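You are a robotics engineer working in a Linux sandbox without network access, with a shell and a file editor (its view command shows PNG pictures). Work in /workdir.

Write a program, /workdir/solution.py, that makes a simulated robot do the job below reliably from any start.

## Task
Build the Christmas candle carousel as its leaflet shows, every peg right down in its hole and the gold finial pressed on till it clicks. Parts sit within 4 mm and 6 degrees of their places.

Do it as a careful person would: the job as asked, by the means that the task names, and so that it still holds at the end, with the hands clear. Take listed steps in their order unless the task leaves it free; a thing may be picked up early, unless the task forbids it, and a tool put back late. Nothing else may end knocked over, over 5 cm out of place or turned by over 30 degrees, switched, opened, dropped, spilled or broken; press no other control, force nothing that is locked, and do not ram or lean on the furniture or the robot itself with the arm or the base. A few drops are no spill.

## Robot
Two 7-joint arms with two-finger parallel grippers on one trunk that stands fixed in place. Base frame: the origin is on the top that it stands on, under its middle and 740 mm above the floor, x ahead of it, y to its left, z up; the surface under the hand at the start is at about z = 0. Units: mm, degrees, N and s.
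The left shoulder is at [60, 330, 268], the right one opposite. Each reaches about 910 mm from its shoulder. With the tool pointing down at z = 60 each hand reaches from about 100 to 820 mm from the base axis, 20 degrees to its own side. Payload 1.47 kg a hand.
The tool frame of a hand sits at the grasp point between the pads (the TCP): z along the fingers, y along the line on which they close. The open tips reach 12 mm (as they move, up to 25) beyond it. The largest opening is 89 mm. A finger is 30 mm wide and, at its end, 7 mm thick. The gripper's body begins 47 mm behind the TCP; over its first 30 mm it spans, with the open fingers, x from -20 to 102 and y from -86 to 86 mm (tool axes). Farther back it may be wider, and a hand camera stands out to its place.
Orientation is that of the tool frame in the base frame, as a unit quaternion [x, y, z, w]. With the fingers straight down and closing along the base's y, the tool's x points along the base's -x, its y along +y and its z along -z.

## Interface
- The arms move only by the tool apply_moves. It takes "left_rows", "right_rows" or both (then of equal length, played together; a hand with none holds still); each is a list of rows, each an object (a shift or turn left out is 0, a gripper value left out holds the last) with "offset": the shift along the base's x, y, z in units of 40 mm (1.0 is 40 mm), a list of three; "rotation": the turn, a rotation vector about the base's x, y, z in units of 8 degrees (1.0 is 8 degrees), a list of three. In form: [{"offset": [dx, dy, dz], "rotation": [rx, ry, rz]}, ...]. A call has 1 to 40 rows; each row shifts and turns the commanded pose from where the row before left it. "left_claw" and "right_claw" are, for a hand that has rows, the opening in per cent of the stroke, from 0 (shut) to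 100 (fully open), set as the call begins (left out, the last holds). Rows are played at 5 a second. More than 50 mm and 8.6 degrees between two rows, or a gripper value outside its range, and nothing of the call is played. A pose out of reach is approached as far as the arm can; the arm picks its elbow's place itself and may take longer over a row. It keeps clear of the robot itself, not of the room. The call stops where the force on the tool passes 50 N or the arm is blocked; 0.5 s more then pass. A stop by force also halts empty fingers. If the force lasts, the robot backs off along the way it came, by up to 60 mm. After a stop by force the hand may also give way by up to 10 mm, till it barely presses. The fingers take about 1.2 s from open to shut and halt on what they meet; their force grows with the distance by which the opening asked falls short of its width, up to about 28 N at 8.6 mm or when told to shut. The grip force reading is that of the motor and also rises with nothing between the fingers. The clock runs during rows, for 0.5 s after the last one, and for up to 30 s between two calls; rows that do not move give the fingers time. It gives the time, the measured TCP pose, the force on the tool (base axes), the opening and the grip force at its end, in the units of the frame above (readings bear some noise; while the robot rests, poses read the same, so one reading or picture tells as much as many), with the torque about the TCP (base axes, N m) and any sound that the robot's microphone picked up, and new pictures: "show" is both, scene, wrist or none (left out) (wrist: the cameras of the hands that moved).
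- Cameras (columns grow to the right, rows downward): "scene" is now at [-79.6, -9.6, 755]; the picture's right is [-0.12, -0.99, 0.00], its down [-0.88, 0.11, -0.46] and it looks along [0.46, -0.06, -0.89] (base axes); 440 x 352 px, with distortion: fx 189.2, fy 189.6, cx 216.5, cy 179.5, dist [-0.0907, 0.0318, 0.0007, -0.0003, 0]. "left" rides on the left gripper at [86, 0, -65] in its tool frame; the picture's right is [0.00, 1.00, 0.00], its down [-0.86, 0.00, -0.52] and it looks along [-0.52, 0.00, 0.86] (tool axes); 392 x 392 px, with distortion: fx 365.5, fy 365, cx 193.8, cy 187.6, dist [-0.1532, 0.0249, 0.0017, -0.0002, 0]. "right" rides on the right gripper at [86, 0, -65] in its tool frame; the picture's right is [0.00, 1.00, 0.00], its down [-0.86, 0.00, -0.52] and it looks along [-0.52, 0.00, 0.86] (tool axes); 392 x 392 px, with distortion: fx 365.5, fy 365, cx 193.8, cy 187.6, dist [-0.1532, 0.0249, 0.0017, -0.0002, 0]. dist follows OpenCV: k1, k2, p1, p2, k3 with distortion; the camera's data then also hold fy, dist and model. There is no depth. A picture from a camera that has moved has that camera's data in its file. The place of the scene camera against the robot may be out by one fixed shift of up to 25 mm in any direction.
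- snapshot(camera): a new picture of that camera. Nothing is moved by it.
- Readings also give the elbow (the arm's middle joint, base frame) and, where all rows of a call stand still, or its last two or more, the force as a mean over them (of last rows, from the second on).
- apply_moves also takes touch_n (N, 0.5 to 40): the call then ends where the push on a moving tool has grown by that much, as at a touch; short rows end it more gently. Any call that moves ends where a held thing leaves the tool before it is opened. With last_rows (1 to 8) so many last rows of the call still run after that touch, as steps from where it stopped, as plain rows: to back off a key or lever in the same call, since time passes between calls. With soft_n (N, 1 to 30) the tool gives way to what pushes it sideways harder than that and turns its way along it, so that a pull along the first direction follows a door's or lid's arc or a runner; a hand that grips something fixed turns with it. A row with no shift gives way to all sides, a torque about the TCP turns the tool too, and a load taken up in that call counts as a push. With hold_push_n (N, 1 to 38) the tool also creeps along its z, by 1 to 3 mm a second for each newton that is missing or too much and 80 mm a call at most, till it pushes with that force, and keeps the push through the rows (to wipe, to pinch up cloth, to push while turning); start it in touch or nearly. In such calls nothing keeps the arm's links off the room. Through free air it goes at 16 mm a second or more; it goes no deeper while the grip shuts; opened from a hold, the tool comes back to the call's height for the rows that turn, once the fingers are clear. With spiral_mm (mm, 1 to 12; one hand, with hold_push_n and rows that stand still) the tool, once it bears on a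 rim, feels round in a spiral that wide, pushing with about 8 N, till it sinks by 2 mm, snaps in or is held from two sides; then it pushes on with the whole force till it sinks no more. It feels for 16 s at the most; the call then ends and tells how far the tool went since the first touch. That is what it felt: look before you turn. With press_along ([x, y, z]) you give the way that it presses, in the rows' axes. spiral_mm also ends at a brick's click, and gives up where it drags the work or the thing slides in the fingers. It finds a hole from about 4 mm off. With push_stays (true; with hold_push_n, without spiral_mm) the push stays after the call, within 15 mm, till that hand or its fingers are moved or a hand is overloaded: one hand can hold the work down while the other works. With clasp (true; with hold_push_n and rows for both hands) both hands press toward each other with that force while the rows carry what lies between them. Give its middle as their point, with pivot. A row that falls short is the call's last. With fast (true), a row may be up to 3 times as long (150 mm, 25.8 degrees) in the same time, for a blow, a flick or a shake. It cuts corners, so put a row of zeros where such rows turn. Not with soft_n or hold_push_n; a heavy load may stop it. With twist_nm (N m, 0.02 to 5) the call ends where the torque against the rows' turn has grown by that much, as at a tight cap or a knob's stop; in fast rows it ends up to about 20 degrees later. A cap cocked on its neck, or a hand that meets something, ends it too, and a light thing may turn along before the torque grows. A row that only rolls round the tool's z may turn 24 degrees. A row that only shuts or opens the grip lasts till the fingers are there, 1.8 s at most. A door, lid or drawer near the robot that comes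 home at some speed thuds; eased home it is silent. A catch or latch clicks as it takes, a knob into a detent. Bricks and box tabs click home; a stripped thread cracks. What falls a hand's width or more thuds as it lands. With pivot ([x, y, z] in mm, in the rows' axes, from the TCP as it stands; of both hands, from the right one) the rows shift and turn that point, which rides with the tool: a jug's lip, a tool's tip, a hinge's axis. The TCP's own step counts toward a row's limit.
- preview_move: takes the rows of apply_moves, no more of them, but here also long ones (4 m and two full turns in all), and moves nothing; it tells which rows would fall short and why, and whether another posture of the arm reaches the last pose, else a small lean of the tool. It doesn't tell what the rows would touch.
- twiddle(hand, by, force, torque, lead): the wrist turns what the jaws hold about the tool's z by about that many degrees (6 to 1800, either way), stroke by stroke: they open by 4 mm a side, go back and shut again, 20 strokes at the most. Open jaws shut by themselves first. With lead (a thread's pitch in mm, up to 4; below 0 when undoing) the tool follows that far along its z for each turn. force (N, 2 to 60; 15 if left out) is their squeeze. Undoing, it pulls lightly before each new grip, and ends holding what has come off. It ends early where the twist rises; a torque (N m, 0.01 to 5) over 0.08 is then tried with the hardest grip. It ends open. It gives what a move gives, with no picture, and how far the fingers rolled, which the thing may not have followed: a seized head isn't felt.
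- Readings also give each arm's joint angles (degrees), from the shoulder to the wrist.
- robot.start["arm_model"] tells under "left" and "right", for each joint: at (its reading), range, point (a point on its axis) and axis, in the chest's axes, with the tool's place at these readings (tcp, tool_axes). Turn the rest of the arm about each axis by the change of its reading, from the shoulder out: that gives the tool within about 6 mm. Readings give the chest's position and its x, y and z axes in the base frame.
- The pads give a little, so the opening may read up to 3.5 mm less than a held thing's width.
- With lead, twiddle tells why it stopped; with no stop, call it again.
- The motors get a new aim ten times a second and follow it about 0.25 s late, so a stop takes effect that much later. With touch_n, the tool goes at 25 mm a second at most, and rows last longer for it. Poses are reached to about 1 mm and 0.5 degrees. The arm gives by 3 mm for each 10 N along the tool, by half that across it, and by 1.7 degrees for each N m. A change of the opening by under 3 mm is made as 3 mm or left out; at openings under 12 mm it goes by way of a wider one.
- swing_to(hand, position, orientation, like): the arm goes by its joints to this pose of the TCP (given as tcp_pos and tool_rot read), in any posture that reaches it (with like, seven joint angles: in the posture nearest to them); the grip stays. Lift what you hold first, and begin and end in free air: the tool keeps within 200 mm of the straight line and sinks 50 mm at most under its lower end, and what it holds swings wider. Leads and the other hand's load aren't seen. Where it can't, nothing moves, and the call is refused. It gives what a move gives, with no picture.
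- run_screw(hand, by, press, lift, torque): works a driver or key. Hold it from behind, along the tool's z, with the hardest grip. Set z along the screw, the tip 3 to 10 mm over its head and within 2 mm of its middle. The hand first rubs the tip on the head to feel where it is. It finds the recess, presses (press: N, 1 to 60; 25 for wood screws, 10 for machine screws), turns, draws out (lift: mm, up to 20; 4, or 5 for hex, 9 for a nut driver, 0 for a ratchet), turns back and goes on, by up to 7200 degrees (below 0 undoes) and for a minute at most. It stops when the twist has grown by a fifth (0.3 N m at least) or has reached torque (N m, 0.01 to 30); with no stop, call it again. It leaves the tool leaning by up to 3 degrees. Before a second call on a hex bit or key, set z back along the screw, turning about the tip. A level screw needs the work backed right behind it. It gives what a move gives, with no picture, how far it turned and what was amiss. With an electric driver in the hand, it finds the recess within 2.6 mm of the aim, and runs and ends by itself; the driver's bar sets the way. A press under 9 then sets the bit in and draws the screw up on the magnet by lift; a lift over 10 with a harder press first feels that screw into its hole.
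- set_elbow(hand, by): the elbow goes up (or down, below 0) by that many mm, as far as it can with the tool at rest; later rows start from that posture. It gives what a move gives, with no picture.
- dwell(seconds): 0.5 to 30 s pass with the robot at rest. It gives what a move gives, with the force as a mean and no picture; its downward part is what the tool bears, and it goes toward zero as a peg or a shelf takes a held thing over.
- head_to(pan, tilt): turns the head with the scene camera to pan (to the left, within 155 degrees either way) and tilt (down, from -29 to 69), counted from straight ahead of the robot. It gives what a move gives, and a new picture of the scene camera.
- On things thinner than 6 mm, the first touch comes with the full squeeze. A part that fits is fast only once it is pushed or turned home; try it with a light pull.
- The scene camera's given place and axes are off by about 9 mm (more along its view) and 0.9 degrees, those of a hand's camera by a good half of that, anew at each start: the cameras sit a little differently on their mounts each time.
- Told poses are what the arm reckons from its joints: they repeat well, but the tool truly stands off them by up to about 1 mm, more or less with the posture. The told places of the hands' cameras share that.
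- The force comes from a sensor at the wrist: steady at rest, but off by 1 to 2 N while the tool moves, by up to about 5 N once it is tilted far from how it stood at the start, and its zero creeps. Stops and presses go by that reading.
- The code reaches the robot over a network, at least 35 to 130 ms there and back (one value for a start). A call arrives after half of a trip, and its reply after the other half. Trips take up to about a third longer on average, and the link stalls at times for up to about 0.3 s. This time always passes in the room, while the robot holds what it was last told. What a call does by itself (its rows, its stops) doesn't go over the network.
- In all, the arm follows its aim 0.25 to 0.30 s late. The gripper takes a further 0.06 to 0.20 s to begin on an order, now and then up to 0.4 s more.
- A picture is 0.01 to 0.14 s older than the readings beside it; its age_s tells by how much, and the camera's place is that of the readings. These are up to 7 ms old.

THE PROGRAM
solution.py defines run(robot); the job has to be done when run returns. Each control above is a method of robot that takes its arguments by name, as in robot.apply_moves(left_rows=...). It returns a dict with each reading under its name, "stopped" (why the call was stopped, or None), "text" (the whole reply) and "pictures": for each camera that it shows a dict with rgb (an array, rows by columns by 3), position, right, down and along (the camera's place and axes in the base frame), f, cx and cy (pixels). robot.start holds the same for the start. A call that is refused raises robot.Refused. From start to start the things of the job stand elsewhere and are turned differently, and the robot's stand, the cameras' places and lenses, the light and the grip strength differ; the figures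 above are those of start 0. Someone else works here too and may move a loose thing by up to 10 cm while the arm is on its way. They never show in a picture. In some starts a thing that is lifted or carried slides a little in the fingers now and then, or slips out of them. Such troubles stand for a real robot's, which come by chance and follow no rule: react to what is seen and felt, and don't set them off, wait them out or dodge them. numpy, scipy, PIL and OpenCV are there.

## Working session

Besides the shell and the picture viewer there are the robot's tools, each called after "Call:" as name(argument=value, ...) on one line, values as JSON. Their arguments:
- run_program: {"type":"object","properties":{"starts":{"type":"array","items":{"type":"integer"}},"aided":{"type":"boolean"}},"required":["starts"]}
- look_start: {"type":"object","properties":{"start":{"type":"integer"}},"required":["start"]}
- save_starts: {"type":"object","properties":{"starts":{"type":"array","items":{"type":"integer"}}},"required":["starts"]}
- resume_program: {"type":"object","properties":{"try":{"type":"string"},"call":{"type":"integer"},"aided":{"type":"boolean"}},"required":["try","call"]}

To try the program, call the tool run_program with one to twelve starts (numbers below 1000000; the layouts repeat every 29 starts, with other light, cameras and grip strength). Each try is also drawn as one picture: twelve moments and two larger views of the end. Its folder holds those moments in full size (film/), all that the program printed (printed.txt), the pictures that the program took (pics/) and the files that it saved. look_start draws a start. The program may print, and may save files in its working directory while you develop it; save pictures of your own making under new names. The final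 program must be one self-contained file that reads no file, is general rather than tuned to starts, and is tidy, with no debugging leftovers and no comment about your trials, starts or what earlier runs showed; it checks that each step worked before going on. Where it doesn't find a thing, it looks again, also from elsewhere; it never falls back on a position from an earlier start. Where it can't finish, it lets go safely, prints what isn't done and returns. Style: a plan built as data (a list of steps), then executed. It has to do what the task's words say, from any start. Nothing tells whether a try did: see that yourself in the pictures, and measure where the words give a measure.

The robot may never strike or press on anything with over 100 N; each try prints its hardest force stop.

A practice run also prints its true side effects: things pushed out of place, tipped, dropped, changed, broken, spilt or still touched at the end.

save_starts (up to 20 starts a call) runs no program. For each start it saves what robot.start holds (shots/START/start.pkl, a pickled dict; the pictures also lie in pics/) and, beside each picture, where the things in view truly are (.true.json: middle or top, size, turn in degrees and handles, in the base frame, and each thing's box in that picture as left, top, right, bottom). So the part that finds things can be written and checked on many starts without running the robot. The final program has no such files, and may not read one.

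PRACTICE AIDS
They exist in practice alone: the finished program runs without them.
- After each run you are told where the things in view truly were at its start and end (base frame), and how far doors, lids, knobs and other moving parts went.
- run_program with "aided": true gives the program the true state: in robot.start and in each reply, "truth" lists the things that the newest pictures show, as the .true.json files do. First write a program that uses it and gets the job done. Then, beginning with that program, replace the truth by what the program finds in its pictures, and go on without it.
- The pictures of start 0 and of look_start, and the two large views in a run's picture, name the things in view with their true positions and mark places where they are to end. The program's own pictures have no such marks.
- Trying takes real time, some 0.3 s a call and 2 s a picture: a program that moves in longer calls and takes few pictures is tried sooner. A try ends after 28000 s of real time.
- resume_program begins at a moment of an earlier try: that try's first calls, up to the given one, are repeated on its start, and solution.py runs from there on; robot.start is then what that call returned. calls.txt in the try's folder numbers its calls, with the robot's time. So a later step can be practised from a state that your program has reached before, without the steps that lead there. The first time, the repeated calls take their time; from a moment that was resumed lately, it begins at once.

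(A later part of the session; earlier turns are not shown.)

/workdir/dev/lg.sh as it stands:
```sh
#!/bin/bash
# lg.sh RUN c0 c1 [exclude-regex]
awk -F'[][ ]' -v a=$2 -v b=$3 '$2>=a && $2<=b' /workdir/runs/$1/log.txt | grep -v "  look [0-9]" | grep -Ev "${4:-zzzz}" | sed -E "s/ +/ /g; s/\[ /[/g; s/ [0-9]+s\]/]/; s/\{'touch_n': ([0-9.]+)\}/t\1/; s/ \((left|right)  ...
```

Call:
run_program(starts=[22,49,50,51,52,53,54,55,56,57])

```text
start 22: the program ran to its end; ended at 1468 s after 1505 calls; force stops 0; side effects: none; picture: runs/036_start22/film.png
truly, at the start (base frame, mm): carousel base middle [301.0, -164.0, 21.0], turned -81.0 degrees; round turntable middle [180.0, 55.0, 17.0], turned 44.0 degrees; fir tree middle [500.0, -441.0, 32.0], turned 41.0 degrees; fir tree middle [554.0, -320.0, 32.0], turned 68.0 degrees; turned pillar middle [250.0, -334.0, 79.0], turned -90.0 degrees; turned pillar middle [320.0, -334.0, 79.0], turned -90.0 degrees; turned pillar middle [390.0, -334.0, 79.0], turned -90.0 degrees; candle middle [430.0, -386.0, 46.0], turned -90.0 degrees; candle middle [480.0, -386.0, 46.0], turned -90.0 degrees; three-cornered crown middle [408.0, -567.0, 13.0], turned -4.0 degrees; long spindle middle [460.0, -334.0, 95.0], turned -90.0 degrees; fan hub middle [148.0, 229.0, 12.0], turned -71.0 degrees; fan vane middle [583.0, 323.0, 8.0], turned -38.0 degrees; fan vane middle [212.0, 328.0, 8.0], turned -40.0 degrees; fan vane middle [417.0, 147.0, 28.0], turned 0.0 degrees; fan vane middle [417.0, 93.0, 28.0], turned 0.0 degrees
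truly, at the end (base frame, mm): carousel base middle [301.0, -164.0, 21.0], turned -81.0 degrees; round turntable middle [301.0, -164.0, 47.0], turned 39.0 degrees; toadstool middle [264.0, -170.0, 57.0], turned 68.0 degrees; turned pillar middle [378.0, -152.0, 84.0], turned -97.0 degrees; turned pillar middle [252.0, -103.0, 84.0], turned -95.0 degrees; turned pillar middle [272.0, -237.0, 84.0], turned -95.0 degrees; candle middle [332.0, -84.0, 51.0], turned -81.0 degrees; candle middle [216.0, -177.0, 51.0], turned 38.0 degrees; candle middle [355.0, -232.0, 51.0], turned -67.0 degrees; three-cornered crown middle [288.0, -148.0, 154.0], turned 39.0 degrees; fan hub middle [302.0, -162.0, 202.0], turned -22.0 degrees; fan vane middle [365.0, -187.0, 214.0], turned -22.0 degrees; fan vane middle [248.0, -204.0, 215.0], turned -142.0 degrees; fan vane middle [355.0, -120.0, 213.0], turned 38.0 degrees; fan vane middle [292.0, -95.0, 214.0], turned 98.0 degrees; fan vane middle [312.0, -229.0, 215.0], turned -82.0 degrees
the fingers didn't shut on the crown
the carousel is built

start 49: the program ran to its end; ended at 1680 s after 1554 calls; force stops 0; side effects: none; picture: runs/036_start49/film.png
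truly, at the start (base frame, mm): carousel base middle [205.0, -122.0, 21.0], turned -96.0 degrees; round turntable middle [266.0, 101.0, 17.0], turned -95.0 degrees; fir tree middle [511.0, -425.0, 32.0], turned -134.0 degrees; turned pillar middle [323.0, -292.0, 79.0], turned -86.0 degrees; turned pillar middle [392.0, -287.0, 79.0], turned -86.0 degrees; turned pillar middle [462.0, -282.0, 79.0], turned -86.0 degrees; candle middle [456.0, -334.0, 46.0], turned -86.0 degrees; candle middle [506.0, -331.0, 46.0], turned -86.0 degrees; candle middle [556.0, -327.0, 46.0], turned -86.0 degrees; long spindle middle [532.0, -277.0, 95.0], turned -86.0 degrees; fan hub middle [216.0, 327.0, 12.0], turned -114.0 degrees; fan vane middle [392.0, 313.0, 20.0], turned -119.0 degrees; fan vane middle [415.0, 189.0, 28.0], turned -2.0 degrees; fan vane middle [413.0, 135.0, 28.0], turned -2.0 degrees; fan vane middle [411.0, 81.0, 28.0], turned -2.0 degrees; fan vane middle [407.0, -15.0, 28.0], turned 94.0 degrees
truly, at the end (base frame, mm): carousel base middle [205.0, -122.0, 21.0], turned -96.0 degrees; round turntable middle [205.0, -121.0, 47.0], turned -96.0 degrees; toadstool middle [221.0, -155.0, 57.0], turned -66.0 degrees; fir tree middle [169.0, -118.0, 64.0], turned -113.0 degrees; turned pillar middle [173.0, -50.0, 84.0], turned -80.0 degrees; turned pillar middle [283.0, -130.0, 84.0], turned -80.0 degrees; turned pillar middle [160.0, -185.0, 84.0], turned -126.0 degrees; candle middle [240.0, -201.0, 51.0], turned -81.0 degrees; candle middle [120.0, -113.0, 51.0], turned -141.0 degrees; candle middle [256.0, -52.0, 51.0], turned -36.0 degrees; three-cornered crown middle [198.0, -103.0, 154.0], turned 24.0 degrees; fan hub middle [207.0, -121.0,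 202.0], turned -96.0 degrees; fan vane middle [200.0, -188.0, 215.0], turned -96.0 degrees; fan vane middle [262.0, -160.0, 214.0], turned -36.0 degrees; fan vane middle [214.0, -53.0, 214.0], turned 84.0 degrees; fan vane middle [269.0, -93.0, 213.0], turned 24.0 degrees
the carousel is built

start 50: the program ran to its end; ended at 1701 s after 1626 calls; force stops 0; side effects: none; picture: runs/036_start50/film.png
truly, at the start (base frame, mm): carousel base middle [293.0, -122.0, 21.0], turned -80.0 degrees; round turntable middle [104.0, 130.0, 17.0], turned 0.0 degrees; toadstool middle [391.0, -384.0, 25.0], turned 157.0 degrees; fir tree middle [560.0, -201.0, 32.0], turned 148.0 degrees; fir tree middle [491.0, -404.0, 32.0], turned -57.0 degrees; turned pillar middle [258.0, -291.0, 79.0], turned -88.0 degrees; turned pillar middle [328.0, -289.0, 79.0], turned -88.0 degrees; turned pillar middle [398.0, -286.0, 79.0], turned -88.0 degrees; candle middle [390.0, -338.0, 46.0], turned -88.0 degrees; candle middle [440.0, -336.0, 46.0], turned -88.0 degrees; candle middle [490.0, -334.0, 46.0], turned -88.0 degrees; three-cornered crown middle [307.0, -558.0, 13.0], turned -64.0 degrees; long spindle middle [468.0, -283.0, 95.0], turned -88.0 degrees; fan hub middle [181.0, 264.0, 12.0], turned -105.0 degrees; fan vane middle [417.0, 305.0, 28.0], turned 0.0 degrees; fan vane middle [417.0, 251.0, 28.0], turned 0.0 degrees
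truly, at the end (base frame, mm): carousel base middle [293.0, -122.0, 21.0], turned -80.0 degrees; round turntable middle [293.0, -122.0, 47.0], turned 39.0 degrees; toadstool middle [256.0, -128.0, 57.0], turned 101.0 degrees; turned pillar middle [243.0, -62.0, 84.0], turned -81.0 degrees; turned pillar middle [266.0, -195.0, 84.0], turned -94.0 degrees; candle middle [323.0, -41.0, 51.0], turned -65.0 degrees; candle middle [348.0, -189.0, 51.0], turned -51.0 degrees; candle middle [208.0, -137.0, 51.0], turned -5.0 degrees; three-cornered crown middle [312.0, -119.0, 154.0], turned -80.0 degrees; fan hub middle [294.0, -121.0, 202.0], turned -81.0 degrees; fan vane middle [305.0, -188.0, 215.0], turned -81.0 degrees; fan vane middle [230.0, -97.0, 215.0], turned 159.0 degrees; fan vane middle [241.0, -165.0, 215.0], turned -141.0 degrees; fan vane middle [358.0, -145.0, 214.0], turned -21.0 degrees; fan vane middle [283.0, -54.0, 214.0], turned 99.0 degrees; fan vane middle [346.0, -78.0, 214.0], turned 39.0 degrees
the crown slipped out of the right hand
the finial wasn't where it had been
the carousel is built

start 51: the program ran to its end; ended at 1387 s after 1425 calls; force stops 0; side effects: none; picture: runs/036_start51/film.png
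truly, at the start (base frame, mm): carousel base middle [301.0, -164.0, 21.0], turned -81.0 degrees; round turntable middle [180.0, 55.0, 17.0], turned 44.0 degrees; fir tree middle [500.0, -441.0, 32.0], turned 41.0 degrees; fir tree middle [554.0, -320.0, 32.0], turned 68.0 degrees; turned pillar middle [250.0, -334.0, 79.0], turned -90.0 degrees; turned pillar middle [320.0, -334.0, 79.0], turned -90.0 degrees; turned pillar middle [390.0, -334.0, 79.0], turned -90.0 degrees; candle middle [380.0, -386.0, 46.0], turned -90.0 degrees; candle middle [430.0, -386.0, 46.0], turned -90.0 degrees; candle middle [480.0, -386.0, 46.0], turned -90.0 degrees; three-cornered crown middle [408.0, -567.0, 13.0], turned -4.0 degrees; long spindle middle [460.0, -334.0, 95.0], turned -90.0 degrees; fan hub middle [148.0, 229.0, 12.0], turned -71.0 degrees; fan vane middle [583.0, 323.0, 8.0], turned -38.0 degrees; fan vane middle [212.0, 328.0, 8.0], turned -40.0 degrees; fan vane middle [417.0, 147.0, 28.0], turned 0.0 degrees
truly, at the end (base frame, mm): carousel base middle [301.0, -164.0, 21.0], turned -81.0 degrees; round turntable middle [301.0, -164.0, 47.0], turned 39.0 degrees; toadstool middle [265.0, -170.0, 57.0], turned 71.0 degrees; turned pillar middle [252.0, -103.0, 84.0], turned -97.0 degrees; turned pillar middle [273.0, -237.0, 84.0], turned -96.0 degrees; candle middle [333.0, -84.0, 51.0], turned -66.0 degrees; candle middle [216.0, -177.0, 51.0], turned 24.0 degrees; three-cornered crown middle [290.0, -149.0, 154.0], turned 39.0 degrees; fan hub middle [301.0, -163.0, 202.0], turned -20.0 degrees; fan vane middle [365.0, -186.0, 215.0], turned -20.0 degrees; fan vane middle [249.0, -207.0, 215.0], turned -140.0 degrees; fan vane middle [353.0, -119.0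, 214.0], turned 40.0 degrees; fan vane middle [289.0, -96.0, 214.0], turned 100.0 degrees; fan vane middle [313.0, -230.0, 215.0], turned -80.0 degrees; fan vane middle [237.0, -140.0, 214.0], turned 160.0 degrees; finial middle [301.0, -163.0, 236.0], turned 165.0 degrees
the carousel is built

start 52: the program ran to its end; ended at 1661 s after 1608 calls; force stops 0; side effects: none; picture: runs/036_start52/film.png
truly, at the start (base frame, mm): carousel base middle [330.0, -125.0, 21.0], turned -90.0 degrees; round turntable middle [175.0, 65.0, 17.0], turned -57.0 degrees; toadstool middle [512.0, -222.0, 25.0], turned 159.0 degrees; fir tree middle [573.0, -313.0, 32.0], turned 21.0 degrees; fir tree middle [460.0, -411.0, 32.0], turned -119.0 degrees; turned pillar middle [233.0, -294.0, 79.0], turned -89.0 degrees; turned pillar middle [303.0, -293.0, 79.0], turned -89.0 degrees; turned pillar middle [373.0, -292.0, 79.0], turned -89.0 degrees; candle middle [364.0, -344.0, 46.0], turned -89.0 degrees; candle middle [414.0, -343.0, 46.0], turned -89.0 degrees; candle middle [464.0, -343.0, 46.0], turned -89.0 degrees; three-cornered crown middle [243.0, -491.0, 13.0], turned 96.0 degrees; long spindle middle [443.0, -291.0, 95.0], turned -89.0 degrees; fan hub middle [308.0, 93.0, 12.0], turned -79.0 degrees; fan vane middle [193.0, 263.0, 8.0], turned -159.0 degrees; fan vane middle [404.0, 362.0, 8.0], turned 2.0 degrees
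truly, at the end (base frame, mm): carousel base middle [330.0, -125.0, 21.0], turned -90.0 degrees; round turntable middle [330.0, -125.0, 47.0], turned -90.0 degrees; toadstool middle [293.0, -124.0, 57.0], turned 162.0 degrees; turned pillar middle [291.0, -58.0, 84.0], turned -92.0 degrees; turned pillar middle [291.0, -192.0, 84.0], turned -89.0 degrees; candle middle [373.0, -50.0, 51.0], turned -60.0 degrees; candle middle [244.0, -125.0, 51.0], turned -60.0 degrees; three-cornered crown middle [320.0, -141.0, 154.0], turned 150.0 degrees; fan hub middle [331.0, -124.0, 202.0], turned -90.0 degrees; fan vane middle [272.0, -157.0, 215.0], turned -150.0 degrees; fan vane middle [272.0, -89.0, 215.0], turned 150.0 degrees; fan vane middle [331.0, -191.0, 215.0], turned -90.0 degrees; fan vane middle [390.0, -90.0, 213.0], turned 30.0 degrees; fan vane middle [332.0, -55.0, 214.0], turned 90.0 degrees; fan vane middle [390.0, -158.0, 214.0], turned -30.0 degrees; finial middle [332.0, -123.0, 236.0], turned -46.0 degrees
the carousel is built

start 53: the program ran to its end; ended at 1607 s after 1560 calls; force stops 0; side effects: none; picture: runs/036_start53/film.png
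truly, at the start (base frame, mm): carousel base middle [290.0, -117.0, 21.0], turned -94.0 degrees; round turntable middle [272.0, 66.0, 17.0], turned -88.0 degrees; toadstool middle [200.0, -267.0, 25.0], turned -95.0 degrees; fir tree middle [582.0, -318.0, 12.0], turned 114.0 degrees; fir tree middle [548.0, -198.0, 32.0], turned -132.0 degrees; turned pillar middle [260.0, -282.0, 79.0], turned -88.0 degrees; turned pillar middle [330.0, -280.0, 79.0], turned -88.0 degrees; turned pillar middle [400.0, -277.0, 79.0], turned -88.0 degrees; candle middle [392.0, -330.0, 46.0], turned -88.0 degrees; candle middle [442.0, -328.0, 46.0], turned -88.0 degrees; candle middle [492.0, -327.0, 46.0], turned -88.0 degrees; three-cornered crown middle [201.0, -513.0, 13.0], turned -149.0 degrees; long spindle middle [470.0, -275.0, 95.0], turned -88.0 degrees; fan hub middle [113.0, 225.0, 12.0], turned 139.0 degrees; fan vane middle [386.0, 385.0, 8.0], turned 81.0 degrees; fan vane middle [207.0, 335.0, 8.0], turned 150.0 degrees
truly, at the end (base frame, mm): carousel base middle [290.0, -117.0, 21.0], turned -94.0 degrees; round turntable middle [290.0, -117.0, 47.0], turned -95.0 degrees; toadstool middle [306.0, -150.0, 57.0], turned -97.0 degrees; fir tree middle [253.0, -114.0, 64.0], turned 59.0 degrees; turned pillar middle [256.0, -47.0, 84.0], turned -92.0 degrees; turned pillar middle [368.0, -122.0, 84.0], turned -95.0 degrees; turned pillar middle [247.0, -181.0, 84.0], turned -94.0 degrees; candle middle [328.0, -194.0, 51.0], turned -94.0 degrees; candle middle [204.0, -111.0, 51.0], turned 11.0 degrees; candle middle [338.0, -45.0, 51.0], turned -79.0 degrees; three-cornered crown middle [309.0, -117.0, 154.0], turned -94.0 degrees; fan hub middle [290.0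, -115.0, 202.0], turned -155.0 degrees; fan vane middle [229.0, -144.0, 215.0], turned -155.0 degrees; fan vane middle [285.0, -182.0, 215.0], turned -95.0 degrees; fan vane middle [352.0, -86.0, 214.0], turned 25.0 degrees; fan vane middle [346.0, -153.0, 215.0], turned -35.0 degrees
the carousel is built

start 54: the program ran to its end; ended at 1569 s after 1543 calls; force stops 0; side effects: none; picture: runs/036_start54/film.png
truly, at the start (base frame, mm): carousel base middle [253.0, -151.0, 21.0], turned -89.0 degrees; round turntable middle [215.0, 25.0, 17.0], turned -90.0 degrees; fir tree middle [437.0, -277.0, 32.0], turned 46.0 degrees; fir tree middle [525.0, -313.0, 32.0], turned 77.0 degrees; turned pillar middle [282.0, -350.0, 79.0], turned -86.0 degrees; turned pillar middle [352.0, -345.0, 79.0], turned -86.0 degrees; candle middle [346.0, -397.0, 46.0], turned -86.0 degrees; candle middle [396.0, -394.0, 46.0], turned -86.0 degrees; candle middle [446.0, -390.0, 46.0], turned -86.0 degrees; long spindle middle [422.0, -339.0, 95.0], turned -86.0 degrees; fan hub middle [254.0, 314.0, 12.0], turned -87.0 degrees; fan vane middle [477.0, 311.0, 8.0], turned -60.0 degrees; fan vane middle [367.0, 201.0, 28.0], turned 0.0 degrees; fan vane middle [367.0, 147.0, 28.0], turned 0.0 degrees; fan vane middle [88.0, 41.0, 8.0], turned 79.0 degrees; fan vane middle [367.0, 39.0, 28.0], turned 0.0 degrees
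truly, at the end (base frame, mm): carousel base middle [253.0, -151.0, 21.0], turned -89.0 degrees; round turntable middle [253.0, -150.0, 47.0], turned -89.0 degrees; toadstool middle [217.0, -151.0, 57.0], turned -102.0 degrees; turned pillar middle [213.0, -84.0, 84.0], turned -58.0 degrees; turned pillar middle [332.0, -149.0, 84.0], turned -89.0 degrees; turned pillar middle [215.0, -219.0, 84.0], turned -73.0 degrees; candle middle [295.0, -75.0, 51.0], turned -59.0 degrees; candle middle [168.0, -152.0, 51.0], turned 31.0 degrees; three-cornered crown middle [273.0, -150.0, 154.0], turned -89.0 degrees; long spindle middle [254.0, -150.0, 135.0], turned -89.0 degrees; fan hub middle [254.0, -150.0, 202.0], turned -29.0 degrees; fan vane middle [256.0, -218.0, 215.0], turned -89.0 degrees; fan vane middle [312.0, -114.0, 214.0], turned 31.0 degrees; fan vane middle [194.0, -117.0, 215.0], turned 151.0 degrees; fan vane middle [196.0, -185.0, 215.0], turned -149.0 degrees; fan vane middle [314.0, -182.0, 214.0], turned -29.0 degrees
the carousel is built

start 55: the program ran to its end; ended at 1725 s after 1765 calls; force stops 0; side effects: none; picture: runs/036_start55/film.png
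truly, at the start (base frame, mm): carousel base middle [354.0, -29.0, 21.0], turned -94.0 degrees; round turntable middle [140.0, 111.0, 17.0], turned 73.0 degrees; toadstool middle [515.0, -88.0, 25.0], turned 165.0 degrees; fir tree middle [160.0, -214.0, 12.0], turned -98.0 degrees; fir tree middle [185.0, -99.0, 32.0], turned -60.0 degrees; turned pillar middle [264.0, -189.0, 79.0], turned -95.0 degrees; turned pillar middle [333.0, -195.0, 79.0], turned -95.0 degrees; turned pillar middle [403.0, -201.0, 79.0], turned -95.0 degrees; candle middle [389.0, -252.0, 46.0], turned -95.0 degrees; candle middle [439.0, -256.0, 46.0], turned -95.0 degrees; candle middle [489.0, -260.0, 46.0], turned -95.0 degrees; three-cornered crown middle [307.0, -446.0, 13.0], turned -18.0 degrees; long spindle middle [473.0, -207.0, 95.0], turned -95.0 degrees; fan hub middle [299.0, 259.0, 12.0], turned 95.0 degrees; fan vane middle [423.0, 344.0, 28.0], turned 2.0 degrees; fan vane middle [435.0, 245.0, 29.0], turned 174.0 degrees
truly, at the end (base frame, mm): carousel base middle [354.0, -29.0, 21.0], turned -94.0 degrees; round turntable middle [354.0, -30.0, 47.0], turned 26.0 degrees; fir tree middle [317.0, -27.0, 64.0], turned -64.0 degrees; turned pillar middle [320.0, 41.0, 84.0], turned -94.0 degrees; turned pillar middle [311.0, -94.0, 84.0], turned -93.0 degrees; candle middle [268.0, -23.0, 51.0], turned -64.0 degrees; three-cornered crown middle [346.0, -12.0, 154.0], turned 26.0 degrees; fan hub middle [355.0, -28.0, 202.0], turned 147.0 degrees; fan vane middle [412.0, -66.0, 214.0], turned -33.0 degrees; fan vane middle [294.0, -58.0, 215.0], turned -153.0 degrees; fan vane middle [351.0, -96.0, 215.0], turned -94.0 degrees; fan vane middle [416.0, 2.0, 213.0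], turned 27.0 degrees; fan vane middle [359.0, 40.0, 214.0], turned 87.0 degrees; fan vane middle [298.0, 9.0, 215.0], turned 147.0 degrees; finial middle [356.0, -28.0, 236.0], turned -172.0 degrees
the right arm found no free way
the vane wasn't where it had been
the carousel is built

start 56: the program ran to its end; ended at 1558 s after 1512 calls; force stops 0; side effects: none; picture: runs/036_start56/film.png
truly, at the start (base frame, mm): carousel base middle [361.0, 195.0, 21.0], turned -89.0 degrees; round turntable middle [211.0, 369.0, 17.0], turned -176.0 degrees; toadstool middle [453.0, -102.0, 25.0], turned -157.0 degrees; fir tree middle [533.0, 109.0, 32.0], turned -107.0 degrees; fir tree middle [233.0, -128.0, 32.0], turned 109.0 degrees; turned pillar middle [142.0, 47.0, 79.0], turned -93.0 degrees; turned pillar middle [212.0, 44.0, 79.0], turned -93.0 degrees; turned pillar middle [282.0, 41.0, 79.0], turned -93.0 degrees; candle middle [269.0, -11.0, 46.0], turned -93.0 degrees; candle middle [319.0, -13.0, 46.0], turned -93.0 degrees; candle middle [369.0, -15.0, 46.0], turned -93.0 degrees; three-cornered crown middle [339.0, -175.0, 13.0], turned -90.0 degrees; long spindle middle [352.0, 38.0, 95.0], turned -93.0 degrees; fan vane middle [414.0, 637.0, 13.0], turned -38.0 degrees; fan vane middle [420.0, 552.0, 28.0], turned 6.0 degrees; fan vane middle [426.0, 499.0, 28.0], turned 6.0 degrees
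truly, at the end (base frame, mm): carousel base middle [361.0, 195.0, 21.0], turned -89.0 degrees; round turntable middle [361.0, 195.0, 47.0], turned 149.0 degrees; toadstool middle [324.0, 196.0, 57.0], turned -154.0 degrees; fir tree middle [379.0, 163.0, 64.0], turned 104.0 degrees; turned pillar middle [323.0, 127.0, 84.0], turned -89.0 degrees; turned pillar middle [439.0, 196.0, 84.0], turned -91.0 degrees; turned pillar middle [321.0, 262.0, 84.0], turned -89.0 degrees; candle middle [404.0, 121.0, 51.0], turned -89.0 degrees; candle middle [275.0, 194.0, 51.0], turned -119.0 degrees; three-cornered crown middle [381.0, 196.0, 154.0], turned -89.0 degrees; long spindle middle [362.0, 196.0, 135.0], turned -89.0 degrees; fan hub middle [362.0, 197.0, 202.0], turned 151.0 degrees; fan vane middle [304.0, 161.0, 215.0], turned -149.0 degrees; fan vane middle [421.0, 232.0, 213.0], turned 31.0 degrees; fan vane middle [422.0, 164.0, 214.0], turned -29.0 degrees; fan vane middle [364.0, 129.0, 215.0], turned -89.0 degrees
the carousel is built

start 57: the program ran to its end; ended at 1656 s after 1596 calls; force stops 0; side effects: none; picture: runs/036_start57/film.png
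truly, at the start (base frame, mm): carousel base middle [339.0, -129.0, 21.0], turned -92.0 degrees; round turntable middle [274.0, 74.0, 17.0], turned -86.0 degrees; toadstool middle [179.0, -138.0, 25.0], turned -37.0 degrees; fir tree middle [509.0, -274.0, 12.0], turned 91.0 degrees; fir tree middle [563.0, -314.0, 32.0], turned 4.0 degrees; turned pillar middle [199.0, -314.0, 79.0], turned -82.0 degrees; turned pillar middle [268.0, -304.0, 79.0], turned -82.0 degrees; turned pillar middle [337.0, -294.0, 79.0], turned -82.0 degrees; candle middle [335.0, -347.0, 46.0], turned -82.0 degrees; candle middle [384.0, -340.0, 46.0], turned -82.0 degrees; candle middle [434.0, -333.0, 46.0], turned -82.0 degrees; three-cornered crown middle [302.0, -563.0, 13.0], turned -115.0 degrees; long spindle middle [407.0, -284.0, 95.0], turned -82.0 degrees; fan hub middle [135.0, -23.0, 12.0], turned 152.0 degrees; fan vane middle [215.0, 373.0, 8.0], turned 85.0 degrees; fan vane middle [295.0, 350.0, 8.0], turned 84.0 degrees
truly, at the end (base frame, mm): carousel base middle [339.0, -130.0, 21.0], turned -92.0 degrees; round turntable middle [339.0, -129.0, 47.0], turned -98.0 degrees; toadstool middle [499.0, -519.0, 25.0], turned -109.0 degrees; fir tree middle [362.0, -101.0, 64.0], turned 123.0 degrees; fir tree middle [302.0, -124.0, 64.0], turned -148.0 degrees; turned pillar middle [199.0, -314.0, 79.0], turned -82.0 degrees; turned pillar middle [268.0, -304.0, 79.0], turned -82.0 degrees; turned pillar middle [337.0, -294.0, 79.0], turned -82.0 degrees; candle middle [335.0, -347.0, 46.0], turned -82.0 degrees; candle middle [384.0, -340.0, 46.0], turned -82.0 degrees; candle middle [434.0, -333.0, 46.0], turned -82.0 degrees; three-cornered crown middle [302.0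, -563.0, 13.0], turned -115.0 degrees; long spindle middle [407.0, -284.0, 95.0], turned -82.0 degrees; fan hub middle [135.0, -23.0, 12.0], turned 152.0 degrees; fan vane middle [215.0, 373.0, 8.0], turned 85.0 degrees; fan vane middle [295.0, 350.0, 8.0], turned 84.0 degrees
the toadstool wasn't where it had been
the fir tree has shifted
the fir tree wasn't where it had been
the fir tree has shifted
the carousel isn't as it was
the carousel isn't as it was
not done: setting 1 x toadstool on the turntable, lining up the turntable, clearing the ground round the base, clearing the ground round the base, setting 3 x pillar on the base, setting 3 x candle on the base, setting 1 x crown on the base, setting 1 x spindle on the crown, setting 1 x hub on the spindle, setting 1 x finial on the hub, pressing the finial home, setting 6 x vane on the hub, pressing the vane home, lining up the hub, the last check
```

```bash
cd /workdir; grep -E "advance|TROUBLE|found (toad|fir)|forget|MISSING|SEATED|WRONG|AUDIT|FALLEN|choose|mount" runs/036_start57/log.txt | sed -E 's/ +/ /g' | cut -c1-150 | head -90
```

```text
[14 31s] mount left [-2.9 -6.5 -6.6 -0.6 0.2 -0.2]
[33 66s] mount right [ 0.8 2.1 -2.9 -0.2 -0.6 -1.3]
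[41 79s] found toadstool 0.76 [ 179.7 -138.3 -0.6 1.1 -0. 0.2]
[41 79s] found fir tree 0.56 [ 474.3 -274.5 32.6 -25. -71.4 -143.8]
[41 79s] found fir tree 0.48 [ 565.8 -308.4 0. 3. 0.1 0. ]
[41 79s] === advance setting 1 x turntable on the base real 466 cpu 90 mem 270
[41 79s] choose turntable [275.2 73.1 -0.7 34.1 -0.1 0. ] firm-direct 1.5 s -> ('right', 'cost', 0.3, 'grasp', [0.0, -0.0, 39.9, -45.0, 0.0, 180.0], '
[68 154s] SEATED turntable [-0.3, -0.1, -0.1, 0.2, -0.1, 0.0] 0.88 yaw -0.3
[68 154s] === advance setting 2 x fir tree on the turntable real 530 cpu 96 mem 270
[77 175s] choose fir tree [ 482.4 -280.9 20.6 13.7 -75.1 180. ] firm-direct 0.3 s -> None
[77 175s] choose fir tree [ 482.4 -280.9 20.6 13.7 -75.1 180. ] turn-relay 0.6 s -> ('right', 'cost', 8.0, 'grasp', [17.9, 0.0, 22.0, 0.0, -90.0, 0.0]
[96 226s] forget fir tree [ 500.2 -552.3 20.4 91.6 -76.3 -179.3]
[96 226s] found fir tree 0.56 [ 505.1 -552.3 20. 96. -75.2 178. ]
[96 226s] === advance setting 2 x fir tree on the turntable real 615 cpu 121 mem 270
[96 226s] choose fir tree [ 505.1 -552.3 20.5 93.9 -75.3 -180. ] firm-direct 4.4 s -> ('right', 'cost', 12.5, 'grasp', [19.7, -0.0, 33.1, -0.0, 55.0, 
[123 280s] SEATED fir tree [0.3, -0.1, 0.2, -0.1, -0.2, -0.0] 0.83 parent yaw -4.9
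[123 280s] === advance setting 2 x fir tree on the turntable real 680 cpu 129 mem 270
[132 303s] choose fir tree [ 565. -311.8 0.3 3. 0.1 -0.1] firm-direct 2.7 s -> ('right', 'cost', 0.5, 'grasp', [0.0, 0.0, 39.4, 60.0, 0.0, 180.0], 'ta
[172 387s] SEATED fir tree [-0.3, 0.7, -0.1, 0.8, 0.7, -0.0] 0.91 parent yaw -3.1
[172 387s] === advance setting 1 x toadstool on the turntable real 816 cpu 150 mem 270
[172 387s] choose toadstool [ 179.7 -138.3 -0.6 1.1 -0. 0.2] firm-direct 4.5 s -> ('left', 'cost', 1.4, 'grasp', [0.0, -0.0, 46.3, -45.0, 0.0, 180.0],
[205 449s] SEATED toadstool [-0.1, -0.2, 0.1, 0.4, 0.0, 0.0] 0.88 parent yaw -3.7
[205 449s] === advance lining up the turntable real 896 cpu 160 mem 270
[205 449s] choose toadstool [ 354.3 -163. 31.2 24.7 0.6 -0.3] firm-direct 1.4 s -> ('right', 'cost', 0.4, 'grasp', [-0.0, -0.0, 46.3, -105.0, 0.0, 180
[205 449s] choose fir tree [360.3 -98.8 30.1 24.7 0.6 -0.6] firm-direct 1.5 s -> ('right', 'cost', 0.2, 'grasp', [0.0, 0.0, 39.4, 15.0, 0.0, 180.0], '
[205 449s] choose fir tree [ 301.9 -125.7 30.7 24.7 0.6 -0.6] firm-direct 2.5 s -> ('left', 'cost', 1.2, 'grasp', [0.0, -0.0, 39.4, -30.0, 0.0, 180.0]
[224 486s] === advance lining up the turntable real 942 cpu 167 mem 270
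[224 486s] choose toadstool [ 351.8 -165.2 31.5 16.7 0.2 0.3] firm-direct 1.7 s -> ('right', 'cost', 0.5, 'grasp', [0.0, 0.0, 46.3, 75.0, 0.0, 180.0],
[224 486s] choose fir tree [ 366.6 -102.6 31.7 16.7 0.2 0.3] firm-direct 1.9 s -> ('left', 'cost', 1.5, 'grasp', [-0.0, -0.0, 39.4, -150.0, 0.0, -180.
[224 486s] choose fir tree [ 305.1 -121.1 31.9 16.7 0.2 0.3] firm-direct 2.4 s -> ('right', 'cost', 1.1, 'grasp', [0.0, -0.0, 39.4, -45.0, 0.0, 180.0]
[228 498s] forget toadstool [ 351.8 -165.2 31.5 16.7 0.2 0.3]
[235 511s] forget finial [127. 248.3 7.3 91.1 -82.3 -2.4]
[235 511s] found toadstool 0.74 [ 363.7 -143.8 32.5 -55. 6.8 -6. ]
[235 511s] MISSING finial 1
[235 511s] TROUBLE Trouble("the toadstool wasn't where it had been") at ['advance', 'line_up', 'get_hold', 'last_look']
[243 540s] FALLEN ['fir tree', 'fir tree'] [61, 62, 63]
[243 540s] forget fir tree [357.4 -97.2 32.1 25. 0.5 0.1]
[243 540s] forget fir tree [ 299.2 -124.4 32.7 25. 0.5 0.1]
[243 540s] forget fir tree [357.4 -97.2 32.1 25. 0.5 0.1]
[250 558s] MISSING fir tree 2
[270 604s] forget finial [115. 253.4 6.8 102.9 -81.9 -5.2]
[270 604s] found fir tree 0.53 [ 300.5 -142.4 19.7 15.4 5.9 4.7]
[270 604s] found fir tree 0.51 [331.5 -87.7 42.3 -1.9 -0. 0.1]
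[270 604s] AUDIT False [-3.7]
[270 604s] === advance setting 2 x fir tree on the turntable real 1108 cpu 225 mem 270
[275 639s] choose toadstool [ 372.7 -145.5 33.9 -54.7 1.2 -0.4] turn-relay 2.5 s -> ('right', 'cost', 1.2, 'grasp', [0.0, -0.0, 46.3, -0.0, 0.0, 180.0
[295 694s] forget toadstool [ 500.7 -520.3 1.4 -60.1 0.2 0.1]
[295 694s] found toadstool 0.8 [ 392.3 -597.8 6.2 -146.1 -72.2 0.6]
[295 694s] === advance setting 2 x fir tree on the turntable real 1216 cpu 255 mem 270
[295 694s] choose fir tree [ 300.5 -142.4 19.7 15.4 5.9 4.7] firm-direct 4.2 s -> None
[295 694s] choose fir tree [ 300.5 -142.4 19.7 15.4 5.9 4.7] turn-relay 3.9 s -> None
[295 694s] choose fir tree [331.5 -87.7 42.3 -1.9 -0. 0.1] firm-direct 1.9 s -> ('left', 'cost', 0.9, 'grasp', [0.0, 0.0, 39.4, 75.0, 0.0, 180.0], 'ta
[313 754s] === advance setting 2 x fir tree on the turntable real 1286 cpu 277 mem 270
[313 754s] choose fir tree [ 356.6 -103.7 68.3 -4.7 -3.7 -2.2] firm-direct 0.6 s -> ('left', 'cost', 1.4, 'grasp', [3.5, 5.0, 48.1, 75.0, -0.6, -175.5
[388 868s] SEATED fir tree [0.2, -0.5, -0.0, 0.1, -0.4, 0.0] 0.85 parent yaw 28.9
[388 868s] === advance setting 2 x fir tree on the turntable real 1431 cpu 298 mem 270
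[388 868s] choose fir tree [ 300.5 -142.4 19.7 15.4 5.9 4.7] firm-direct 3.7 s -> None
[388 868s] choose fir tree [ 300.5 -142.4 19.7 15.4 5.9 4.7] turn-relay 3.5 s -> None
[388 868s] choose fir tree [ 300.5 -142.4 19.7 15.4 5.9 4.7] make-direct 31.0 s -> ('left', 'cost', 2.7, 'grasp', [-9.0, 1.2, 49.6, 172.3, 7.7, 180.0]
[393 910s] TROUBLE Trouble('the fir tree has shifted') at ['advance', 'add_part', 'fit_in', 'take', 'get_hold', 'last_look']
[393 910s] === advance setting 2 x fir tree on the turntable real 1521 cpu 343 mem 270
[399 924s] choose fir tree [ 308. -143.9 27.2 15.2 2.4 -1. ] firm-direct 2.4 s -> ('right', 'cost', 5.8, 'grasp', [-0.0, -0.0, 41.9, -165.0, 0.0, -180
[438 1006s] SEATED fir tree [0.7, -0.1, -0.1, -0.3, -0.6, -0.0] 0.9 parent yaw 24.9
[438 1006s] === advance setting 1 x toadstool on the turntable real 1636 cpu 361 mem 270
[438 1006s] choose toadstool [ 392.3 -597.8 6.2 -145.4 -72.2 0. ] firm-direct 1.8 s -> ('right', 'cost', 6.1, 'grasp', [16.0, -0.0, 44.4, -0.0, 55.0, 
[470 1064s] SEATED toadstool [-0.2, -0.3, 0.3, -0.2, 0.4, -0.0] 0.84 parent yaw 24.6
[470 1064s] === advance lining up the turntable real 1700 cpu 369 mem 270
[470 1064s] choose toadstool [ 305. -144.3 32.1 53.4 1.1 -0.6] firm-direct 1.6 s -> ('right', 'cost', 2.6, 'grasp', [0.0, -0.0, 46.3, -30.0, 0.0, 180.
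[470 1064s] choose fir tree [343.3 -92.4 31.1 53.4 0.7 -0.4] firm-direct 1.2 s -> ('right', 'cost', 1.6, 'grasp', [-0.0, -0.0, 39.4, -150.0, 0.0, -180
[470 1064s] choose fir tree [ 368.7 -151.3 31.9 53.4 0.7 -0.4] firm-direct 1.0 s -> ('left', 'cost', 2.2, 'grasp', [-0.0, -0.0, 39.4, -90.0, 0.0, -180
[489 1106s] === advance lining up the turntable real 1747 cpu 374 mem 270
[489 1106s] choose toadstool [ 304. -144.9 31.8 57.1 0.1 -0.5] firm-direct 1.6 s -> ('right', 'cost', 2.6, 'grasp', [1.7, -1.0, 49.6, -30.0, 15.0, 180
[489 1106s] choose fir tree [338.9 -91. 31.7 57.1 0.1 -0.5] firm-direct 0.7 s -> ('left', 'cost', 2.4, 'grasp', [-0.0, -0.0, 39.4, -135.0, 0.0, -180.0
[489 1106s] choose fir tree [ 368.1 -148.2 32.3 57.1 0.1 -0.5] firm-direct 1.1 s -> ('left', 'cost', 2.1, 'grasp', [-0.0, -0.0, 39.4, -90.0, 0.0, -180
[495 1125s] forget fir tree [ 368.1 -148.2 32.3 57.1 0.1 -0.5]
[504 1144s] MISSING fir tree 1
[504 1144s] forget finial [124.3 248.4 9.6 123.1 -87.9 -30.7]
[504 1144s] MISSING finial 1
[523 1190s] found fir tree 0.62 [ 348.6 -162.7 23.1 58.6 1.7 2.1]
[523 1190s] forget finial [124.3 248.4 9.6 123.1 -87.9 -30.7]
[523 1190s] TROUBLE Trouble("the fir tree wasn't where it had been") at ['advance', 'line_up', 'get_hold', 'last_look']
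[530 1227s] FALLEN ['toadstool'] [139, 140, 141]
[530 1227s] forget toadstool [ 301.8 -140.8 32.7 50.2 0.3 0.3]
[530 1227s] forget toadstool [ 301.8 -140.8 32.7 50.2 0.3 0.3]
[537 1244s] found toadstool 0.76 [ 300.5 -119.1 32.3 -99.2 1.4 -0.7]
[537 1244s] AUDIT False [21.3]
[537 1244s] === advance setting 2 x fir tree on the turntable real 1925 cpu 426 mem 270
[537 1244s] choose toadstool [ 300.5 -119.1 32.3 -99.2 1.4 -0.7] turn-relay 2.5 s -> ('right', 'cost', 1.5, 'grasp', [-0.0, 0.0, 46.3, 105.0, 0.0, 180
[559 1309s] forget toadstool [ 501.2 -520.3 0.4 -89.8 0.6 0. ]
[559 1309s] found toadstool 0.55 [ 502.9 -521.7 0.3 17.4 -4.9 -10.4]
```

View /workdir/runs/036_start57/film.png

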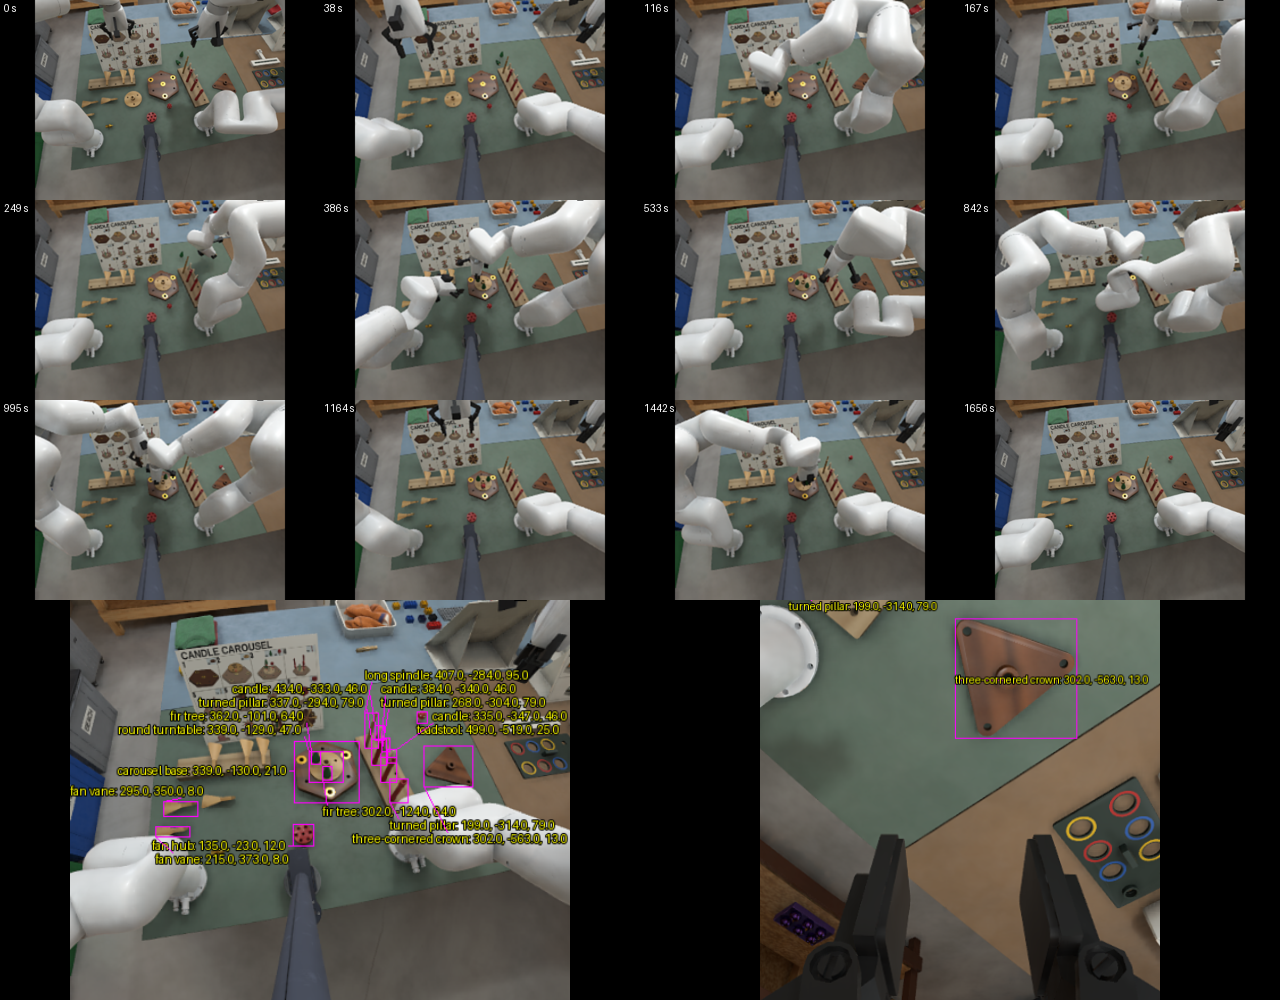

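```bash
cd /workdir && W=150 dev/lg.sh 036_start57 205 228 "choose|swing"; echo ......; W=150 dev/lg.sh 036_start57 471 495 "choose|swing"
```

```text
[205] . seat/looks_right/look/look r [244.1 -134.1 138.5] F [-1.8 0. -0.6] w 88.8 {'show': 'wrist'} 
[205] refit turntable [50, 51] 0.87 d [-0.1 -0. 0.1 0.1 0.1 -0.4] -> [338.8 -129.1 28.6 24.7 0.6 -0.6]
[205] refit toadstool [50, 51] 0.88 d [-0. -0.2 0.1 0.3 0.2 -0. ] -> [354.3 -163. 31.2 24.7 0.6 -0.3]
[205] SEATED toadstool [-0.1, -0.2, 0.1, 0.4, 0.0, 0.0] 0.88 parent yaw -3.7
[205] === advance lining up the turntable real 896 cpu 160 mem 270
[205] twist turntable -3.7 [0.2 1.2]
[208] . line_up/get_hold/open/set_opening r [244.1 -134.1 138.4] F [-2. -0.1 -0.4] w 46.0 {'right_claw': 51.68539325842696} 
[210] . line_up/get_hold/go/travel/glide r [360.2 -96.9 134. ] F [-1.4 -0.4 0.1] w 46.0 
[211] . line_up/get_hold/last_look/look r [360.2 -97. 134.4] F [-0.9 -0.4 0. ] w 46.0 {'show': 'wrist'} 
[211] refit fir tree [52] 0.9 d [0.9 -2. 0.1 2. 0.3 -0. ] -> [361.2 -100.9 30.2 24.7 0. 1.3]
[212] . line_up/get_hold/shut_on/glide r [361.7 -102.9 123.8] F [-1. -0.5 -0.3] w 46.0 
[213] . line_up/get_hold/shut_on/glide r [361.7 -102. 81.5] F [-1.6 -0.6 0.3] w 46.0 t4 
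[214] . line_up/get_hold/shut_on/glide r [362.5 -101.5 70.3] F [-1.6 -0.7 0.2] w 46.0 t3 
[215] . line_up/get_hold/shut_on/set_opening r [362.5 -101.6 70.4] F [-1.4 -0.6 0.3] w 27.6 {'right_claw': 0.0} 
[216] . line_up/look r [362.5 -101.6 70.4] F [-1.7 -0.3 0.3] w 27.6 {'show': 'wrist'} 
[216] refit turntable [53] 0.81 d [3.1 -3.3 1.3 1. -0.1 -4.2] -> [341.9 -132.4 29.9 20.5 0. 0.3]
[216] twist turntable -7.9 [3.2 -2.1]
[216] twist turntable -7.9 [3.2 -2.1]
[217] . line_up/glide r [354.1 -96.5 70.2] F [-1.5 0.4 -0.1] w 27.6 t3 
[218] . line_up/look r [354.5 -96.7 70.2] F [-1.7 -0.3 0.3] w 27.6 {'show': 'wrist'} 
[218] refit turntable [54] 0.72 d [0.3 0.7 -0.3 -0. 0.1 2.3] -> [342.2 -131.7 29.6 22.8 0.1 0.3]
[218] twist turntable -5.6 [3.5 -1.4]
[218] twist turntable -5.6 [3.5 -1.4]
[219] . line_up/glide r [346.9 -94.2 70.5] F [-1.3 0.2 -0.1] w 27.6 t3 
[220] . line_up/look r [347. -94.3 70.5] F [-1.7 0.1 0.1] w 27.6 {'show': 'wrist'} 
[220] refit turntable [55] 0.67 d [-0. 0.7 -0. 0.2 -0.2 -1.9] -> [342.2 -131. 29.6 20.9 -0.2 0.4]
[220] twist turntable -7.5 [3.5 -0.7]
[220] twist turntable -7.5 [3.5 -0.7]
[221] . line_up/glide r [338.7 -92.8 70.5] F [-1.2 -0.7 0.4] w 27.6 t3 
[222] . line_up/let_go/set_opening r [338.5 -92.7 70.5] F [-1.3 -0.5 -0.2] w 45.2 {'right_claw': 51.235955056179776} 
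[223] . line_up/glide r [338.9 -95.3 135.3] F [-1.4 -0.4 0. ] w 45.2 
[224] . line_up/look r [338.9 -95.2 135.1] F [-1.6 -0.5 0. ] w 45.2 {'show': 'wrist'} 
[224] refit turntable [56] 0.79 d [-1. 1.4 0.1 -0.2 0.4 -4.3] -> [341.2 -129.6 29.7 16.7 0.2 0.3]
[224] twist turntable -11.7 [2.5 0.7]
[224] === advance lining up the turntable real 942 cpu 167 mem 270
[224] twist turntable -11.7 [2.5 0.7]
[225] . line_up/get_hold/open/set_opening r [338.9 -95.3 135. ] F [-1.3 -0.1 0.1] w 48.4 {'right_claw': 53.48314606741573} 
[226] . line_up/get_hold/go/travel/glide r [338.1 -95.6 174.7] F [-1.4 -0.5 -0.5] w 48.4 
[228] . line_up/get_hold/last_look/look r [353.1 -165.5 143.4] F [-1.3 -0.1 -0.5] w 48.4 {'show': 'wrist'} 
[228] refit toadstool [57] False d [0. 0. 0. -0. -0. -0.] -> [351.8 -165.2 31.5 16.7 0.2 0.3]
[228] forget toadstool [351.8 -165.2 31.5 16.7 0.2 0.3]
......
[473] . line_up/get_hold/open/set_opening r [247.6 -104.5 114.7] F [-1.7 0.1 -0.8] w 46.0 {'right_claw': 51.68539325842696} 
[475] . line_up/get_hold/go/travel/glide r [343.3 -91.3 135.8] F [-1.4 -0.2 -0.1] w 46.0 
[476] . line_up/get_hold/last_look/look r [343.2 -91.4 135.6] F [-1.6 -0.4 0.4] w 46.0 {'show': 'wrist'} 
[476] refit fir tree [122] 0.91 d [-3.1 1. -0. 0.5 -1. 0. ] -> [340.2 -91.4 31.1 53.4 -0.3 -0.9]
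[477] . line_up/get_hold/shut_on/glide r [338.9 -90.2 125.6] F [-1.8 -0.6 -0.2] w 46.0 
[478] . line_up/get_hold/shut_on/glide r [339. -91.2 82.1] F [-1.8 -0.9 -0.1] w 46.0 t4 
[479] . line_up/get_hold/shut_on/glide r [338.8 -91.6 70.3] F [-1.3 -0.2 -0.2] w 46.0 t3 
[480] . line_up/get_hold/shut_on/set_opening r [338.8 -91.6 70.4] F [-1.5 -0.4 0.2] w 26.8 {'right_claw': 0.0} 
[481] . line_up/look r [338.8 -91.6 70.4] F [-1.1 -0.4 -0.1] w 26.8 {'show': 'wrist'} 
[481] refit turntable [123] 0.74 d [-3.7 -0.5 0.6 0.6 -0.4 6.7] -> [335.2 -129.7 30.2 60.1 -0.1 -0.4]
[481] twist turntable 31.3 [-1. -1.7]
[481] twist turntable 31.3 [-1. -1.7]
[482] . line_up/glide r [350.4 -94.3 70.8] F [-1.2 0.2 0.2] w 26.8 t3 STOP row 13
[483] . line_up/look r [350.3 -94.3 70.8] F [-1.2 0.1 0. ] w 26.8 {'show': 'wrist'} 
[483] refit turntable [124] 0.76 d [0.8 0.5 -0.4 0.2 -0.1 -7.6] -> [336.1 -129.3 29.8 52.5 -0.3 -0.3]
[483] twist turntable 23.7 [-0.2 -1.2]
[483] twist turntable 23.7 [-0.2 -1.2]
[484] . line_up/glide r [363.4 -102.1 71.1] F [-1. 0.3 -0.2] w 26.8 t3 STOP row 16
[485] . line_up/look r [363.4 -102.1 71.2] F [-1.3 -0.2 -0.1] w 26.8 {'show': 'wrist'} 
[485] refit turntable [125] 0.68 d [0.1 1.4 -0.3 -0.2 0.3 -2.3] -> [336.2 -127.9 29.5 50.2 0. -0.3]
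[485] twist turntable 21.4 [-0.1 0.1]
[485] twist turntable 21.4 [-0.1 0.1]
[486] . line_up/glide r [362.9 -101.9 71.1] F [-0.8 0.2 0.1] w 26.8 t3 STOP row 1
[487] . line_up/let_go/set_opening r [362.9 -102. 71. ] F [-1.5 -0.4 0.1] w 44.9 {'right_claw': 50.337078651685395} 
[488] . line_up/glide r [362. -101.8 136.5] F [-1.7 -0.4 -0.2] w 44.9 
[489] . line_up/look r [361.7 -101.8 136.3] F [-1.8 -0.4 -0.3] w 44.9 {'show': 'wrist'} 
[489] refit turntable [126] 0.79 d [0.9 -0.2 0.4 -0.2 -0.1 6.9] -> [337. -128. 29.9 57.1 0.1 -0.5]
[489] twist turntable 28.3 [0.8 -0. ]
[489] === advance lining up the turntable real 1747 cpu 374 mem 270
[489] twist turntable 28.3 [0.8 -0. ]
[490] . line_up/get_hold/park/travel/glide r [360.7 -102.5 176.8] F [-1.8 -0.6 0.2] w 44.9 
[493] . line_up/get_hold/open/set_opening l [264.7 481.7 440.1] F [0. -0.5 0. ] w 46.0 {'left_claw': 51.68539325842696} 
[494] . line_up/get_hold/go/travel/glide l [368.1 -146.8 137. ] F [0.1 -0.5 -0.2] w 46.0 
[495] . line_up/get_hold/last_look/look l [366.9 -147.6 136.8] F [0.3 -0.3 -0.1] w 46.0 {'show': 'wrist'} 
[495] refit fir tree [127] False d [0. 0. 0. -0. -0. -0.] -> [368.1 -148.2 32.3 57.1 0.1 -0.5]
[495] forget fir tree [368.1 -148.2 32.3 57.1 0.1 -0.5]
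```

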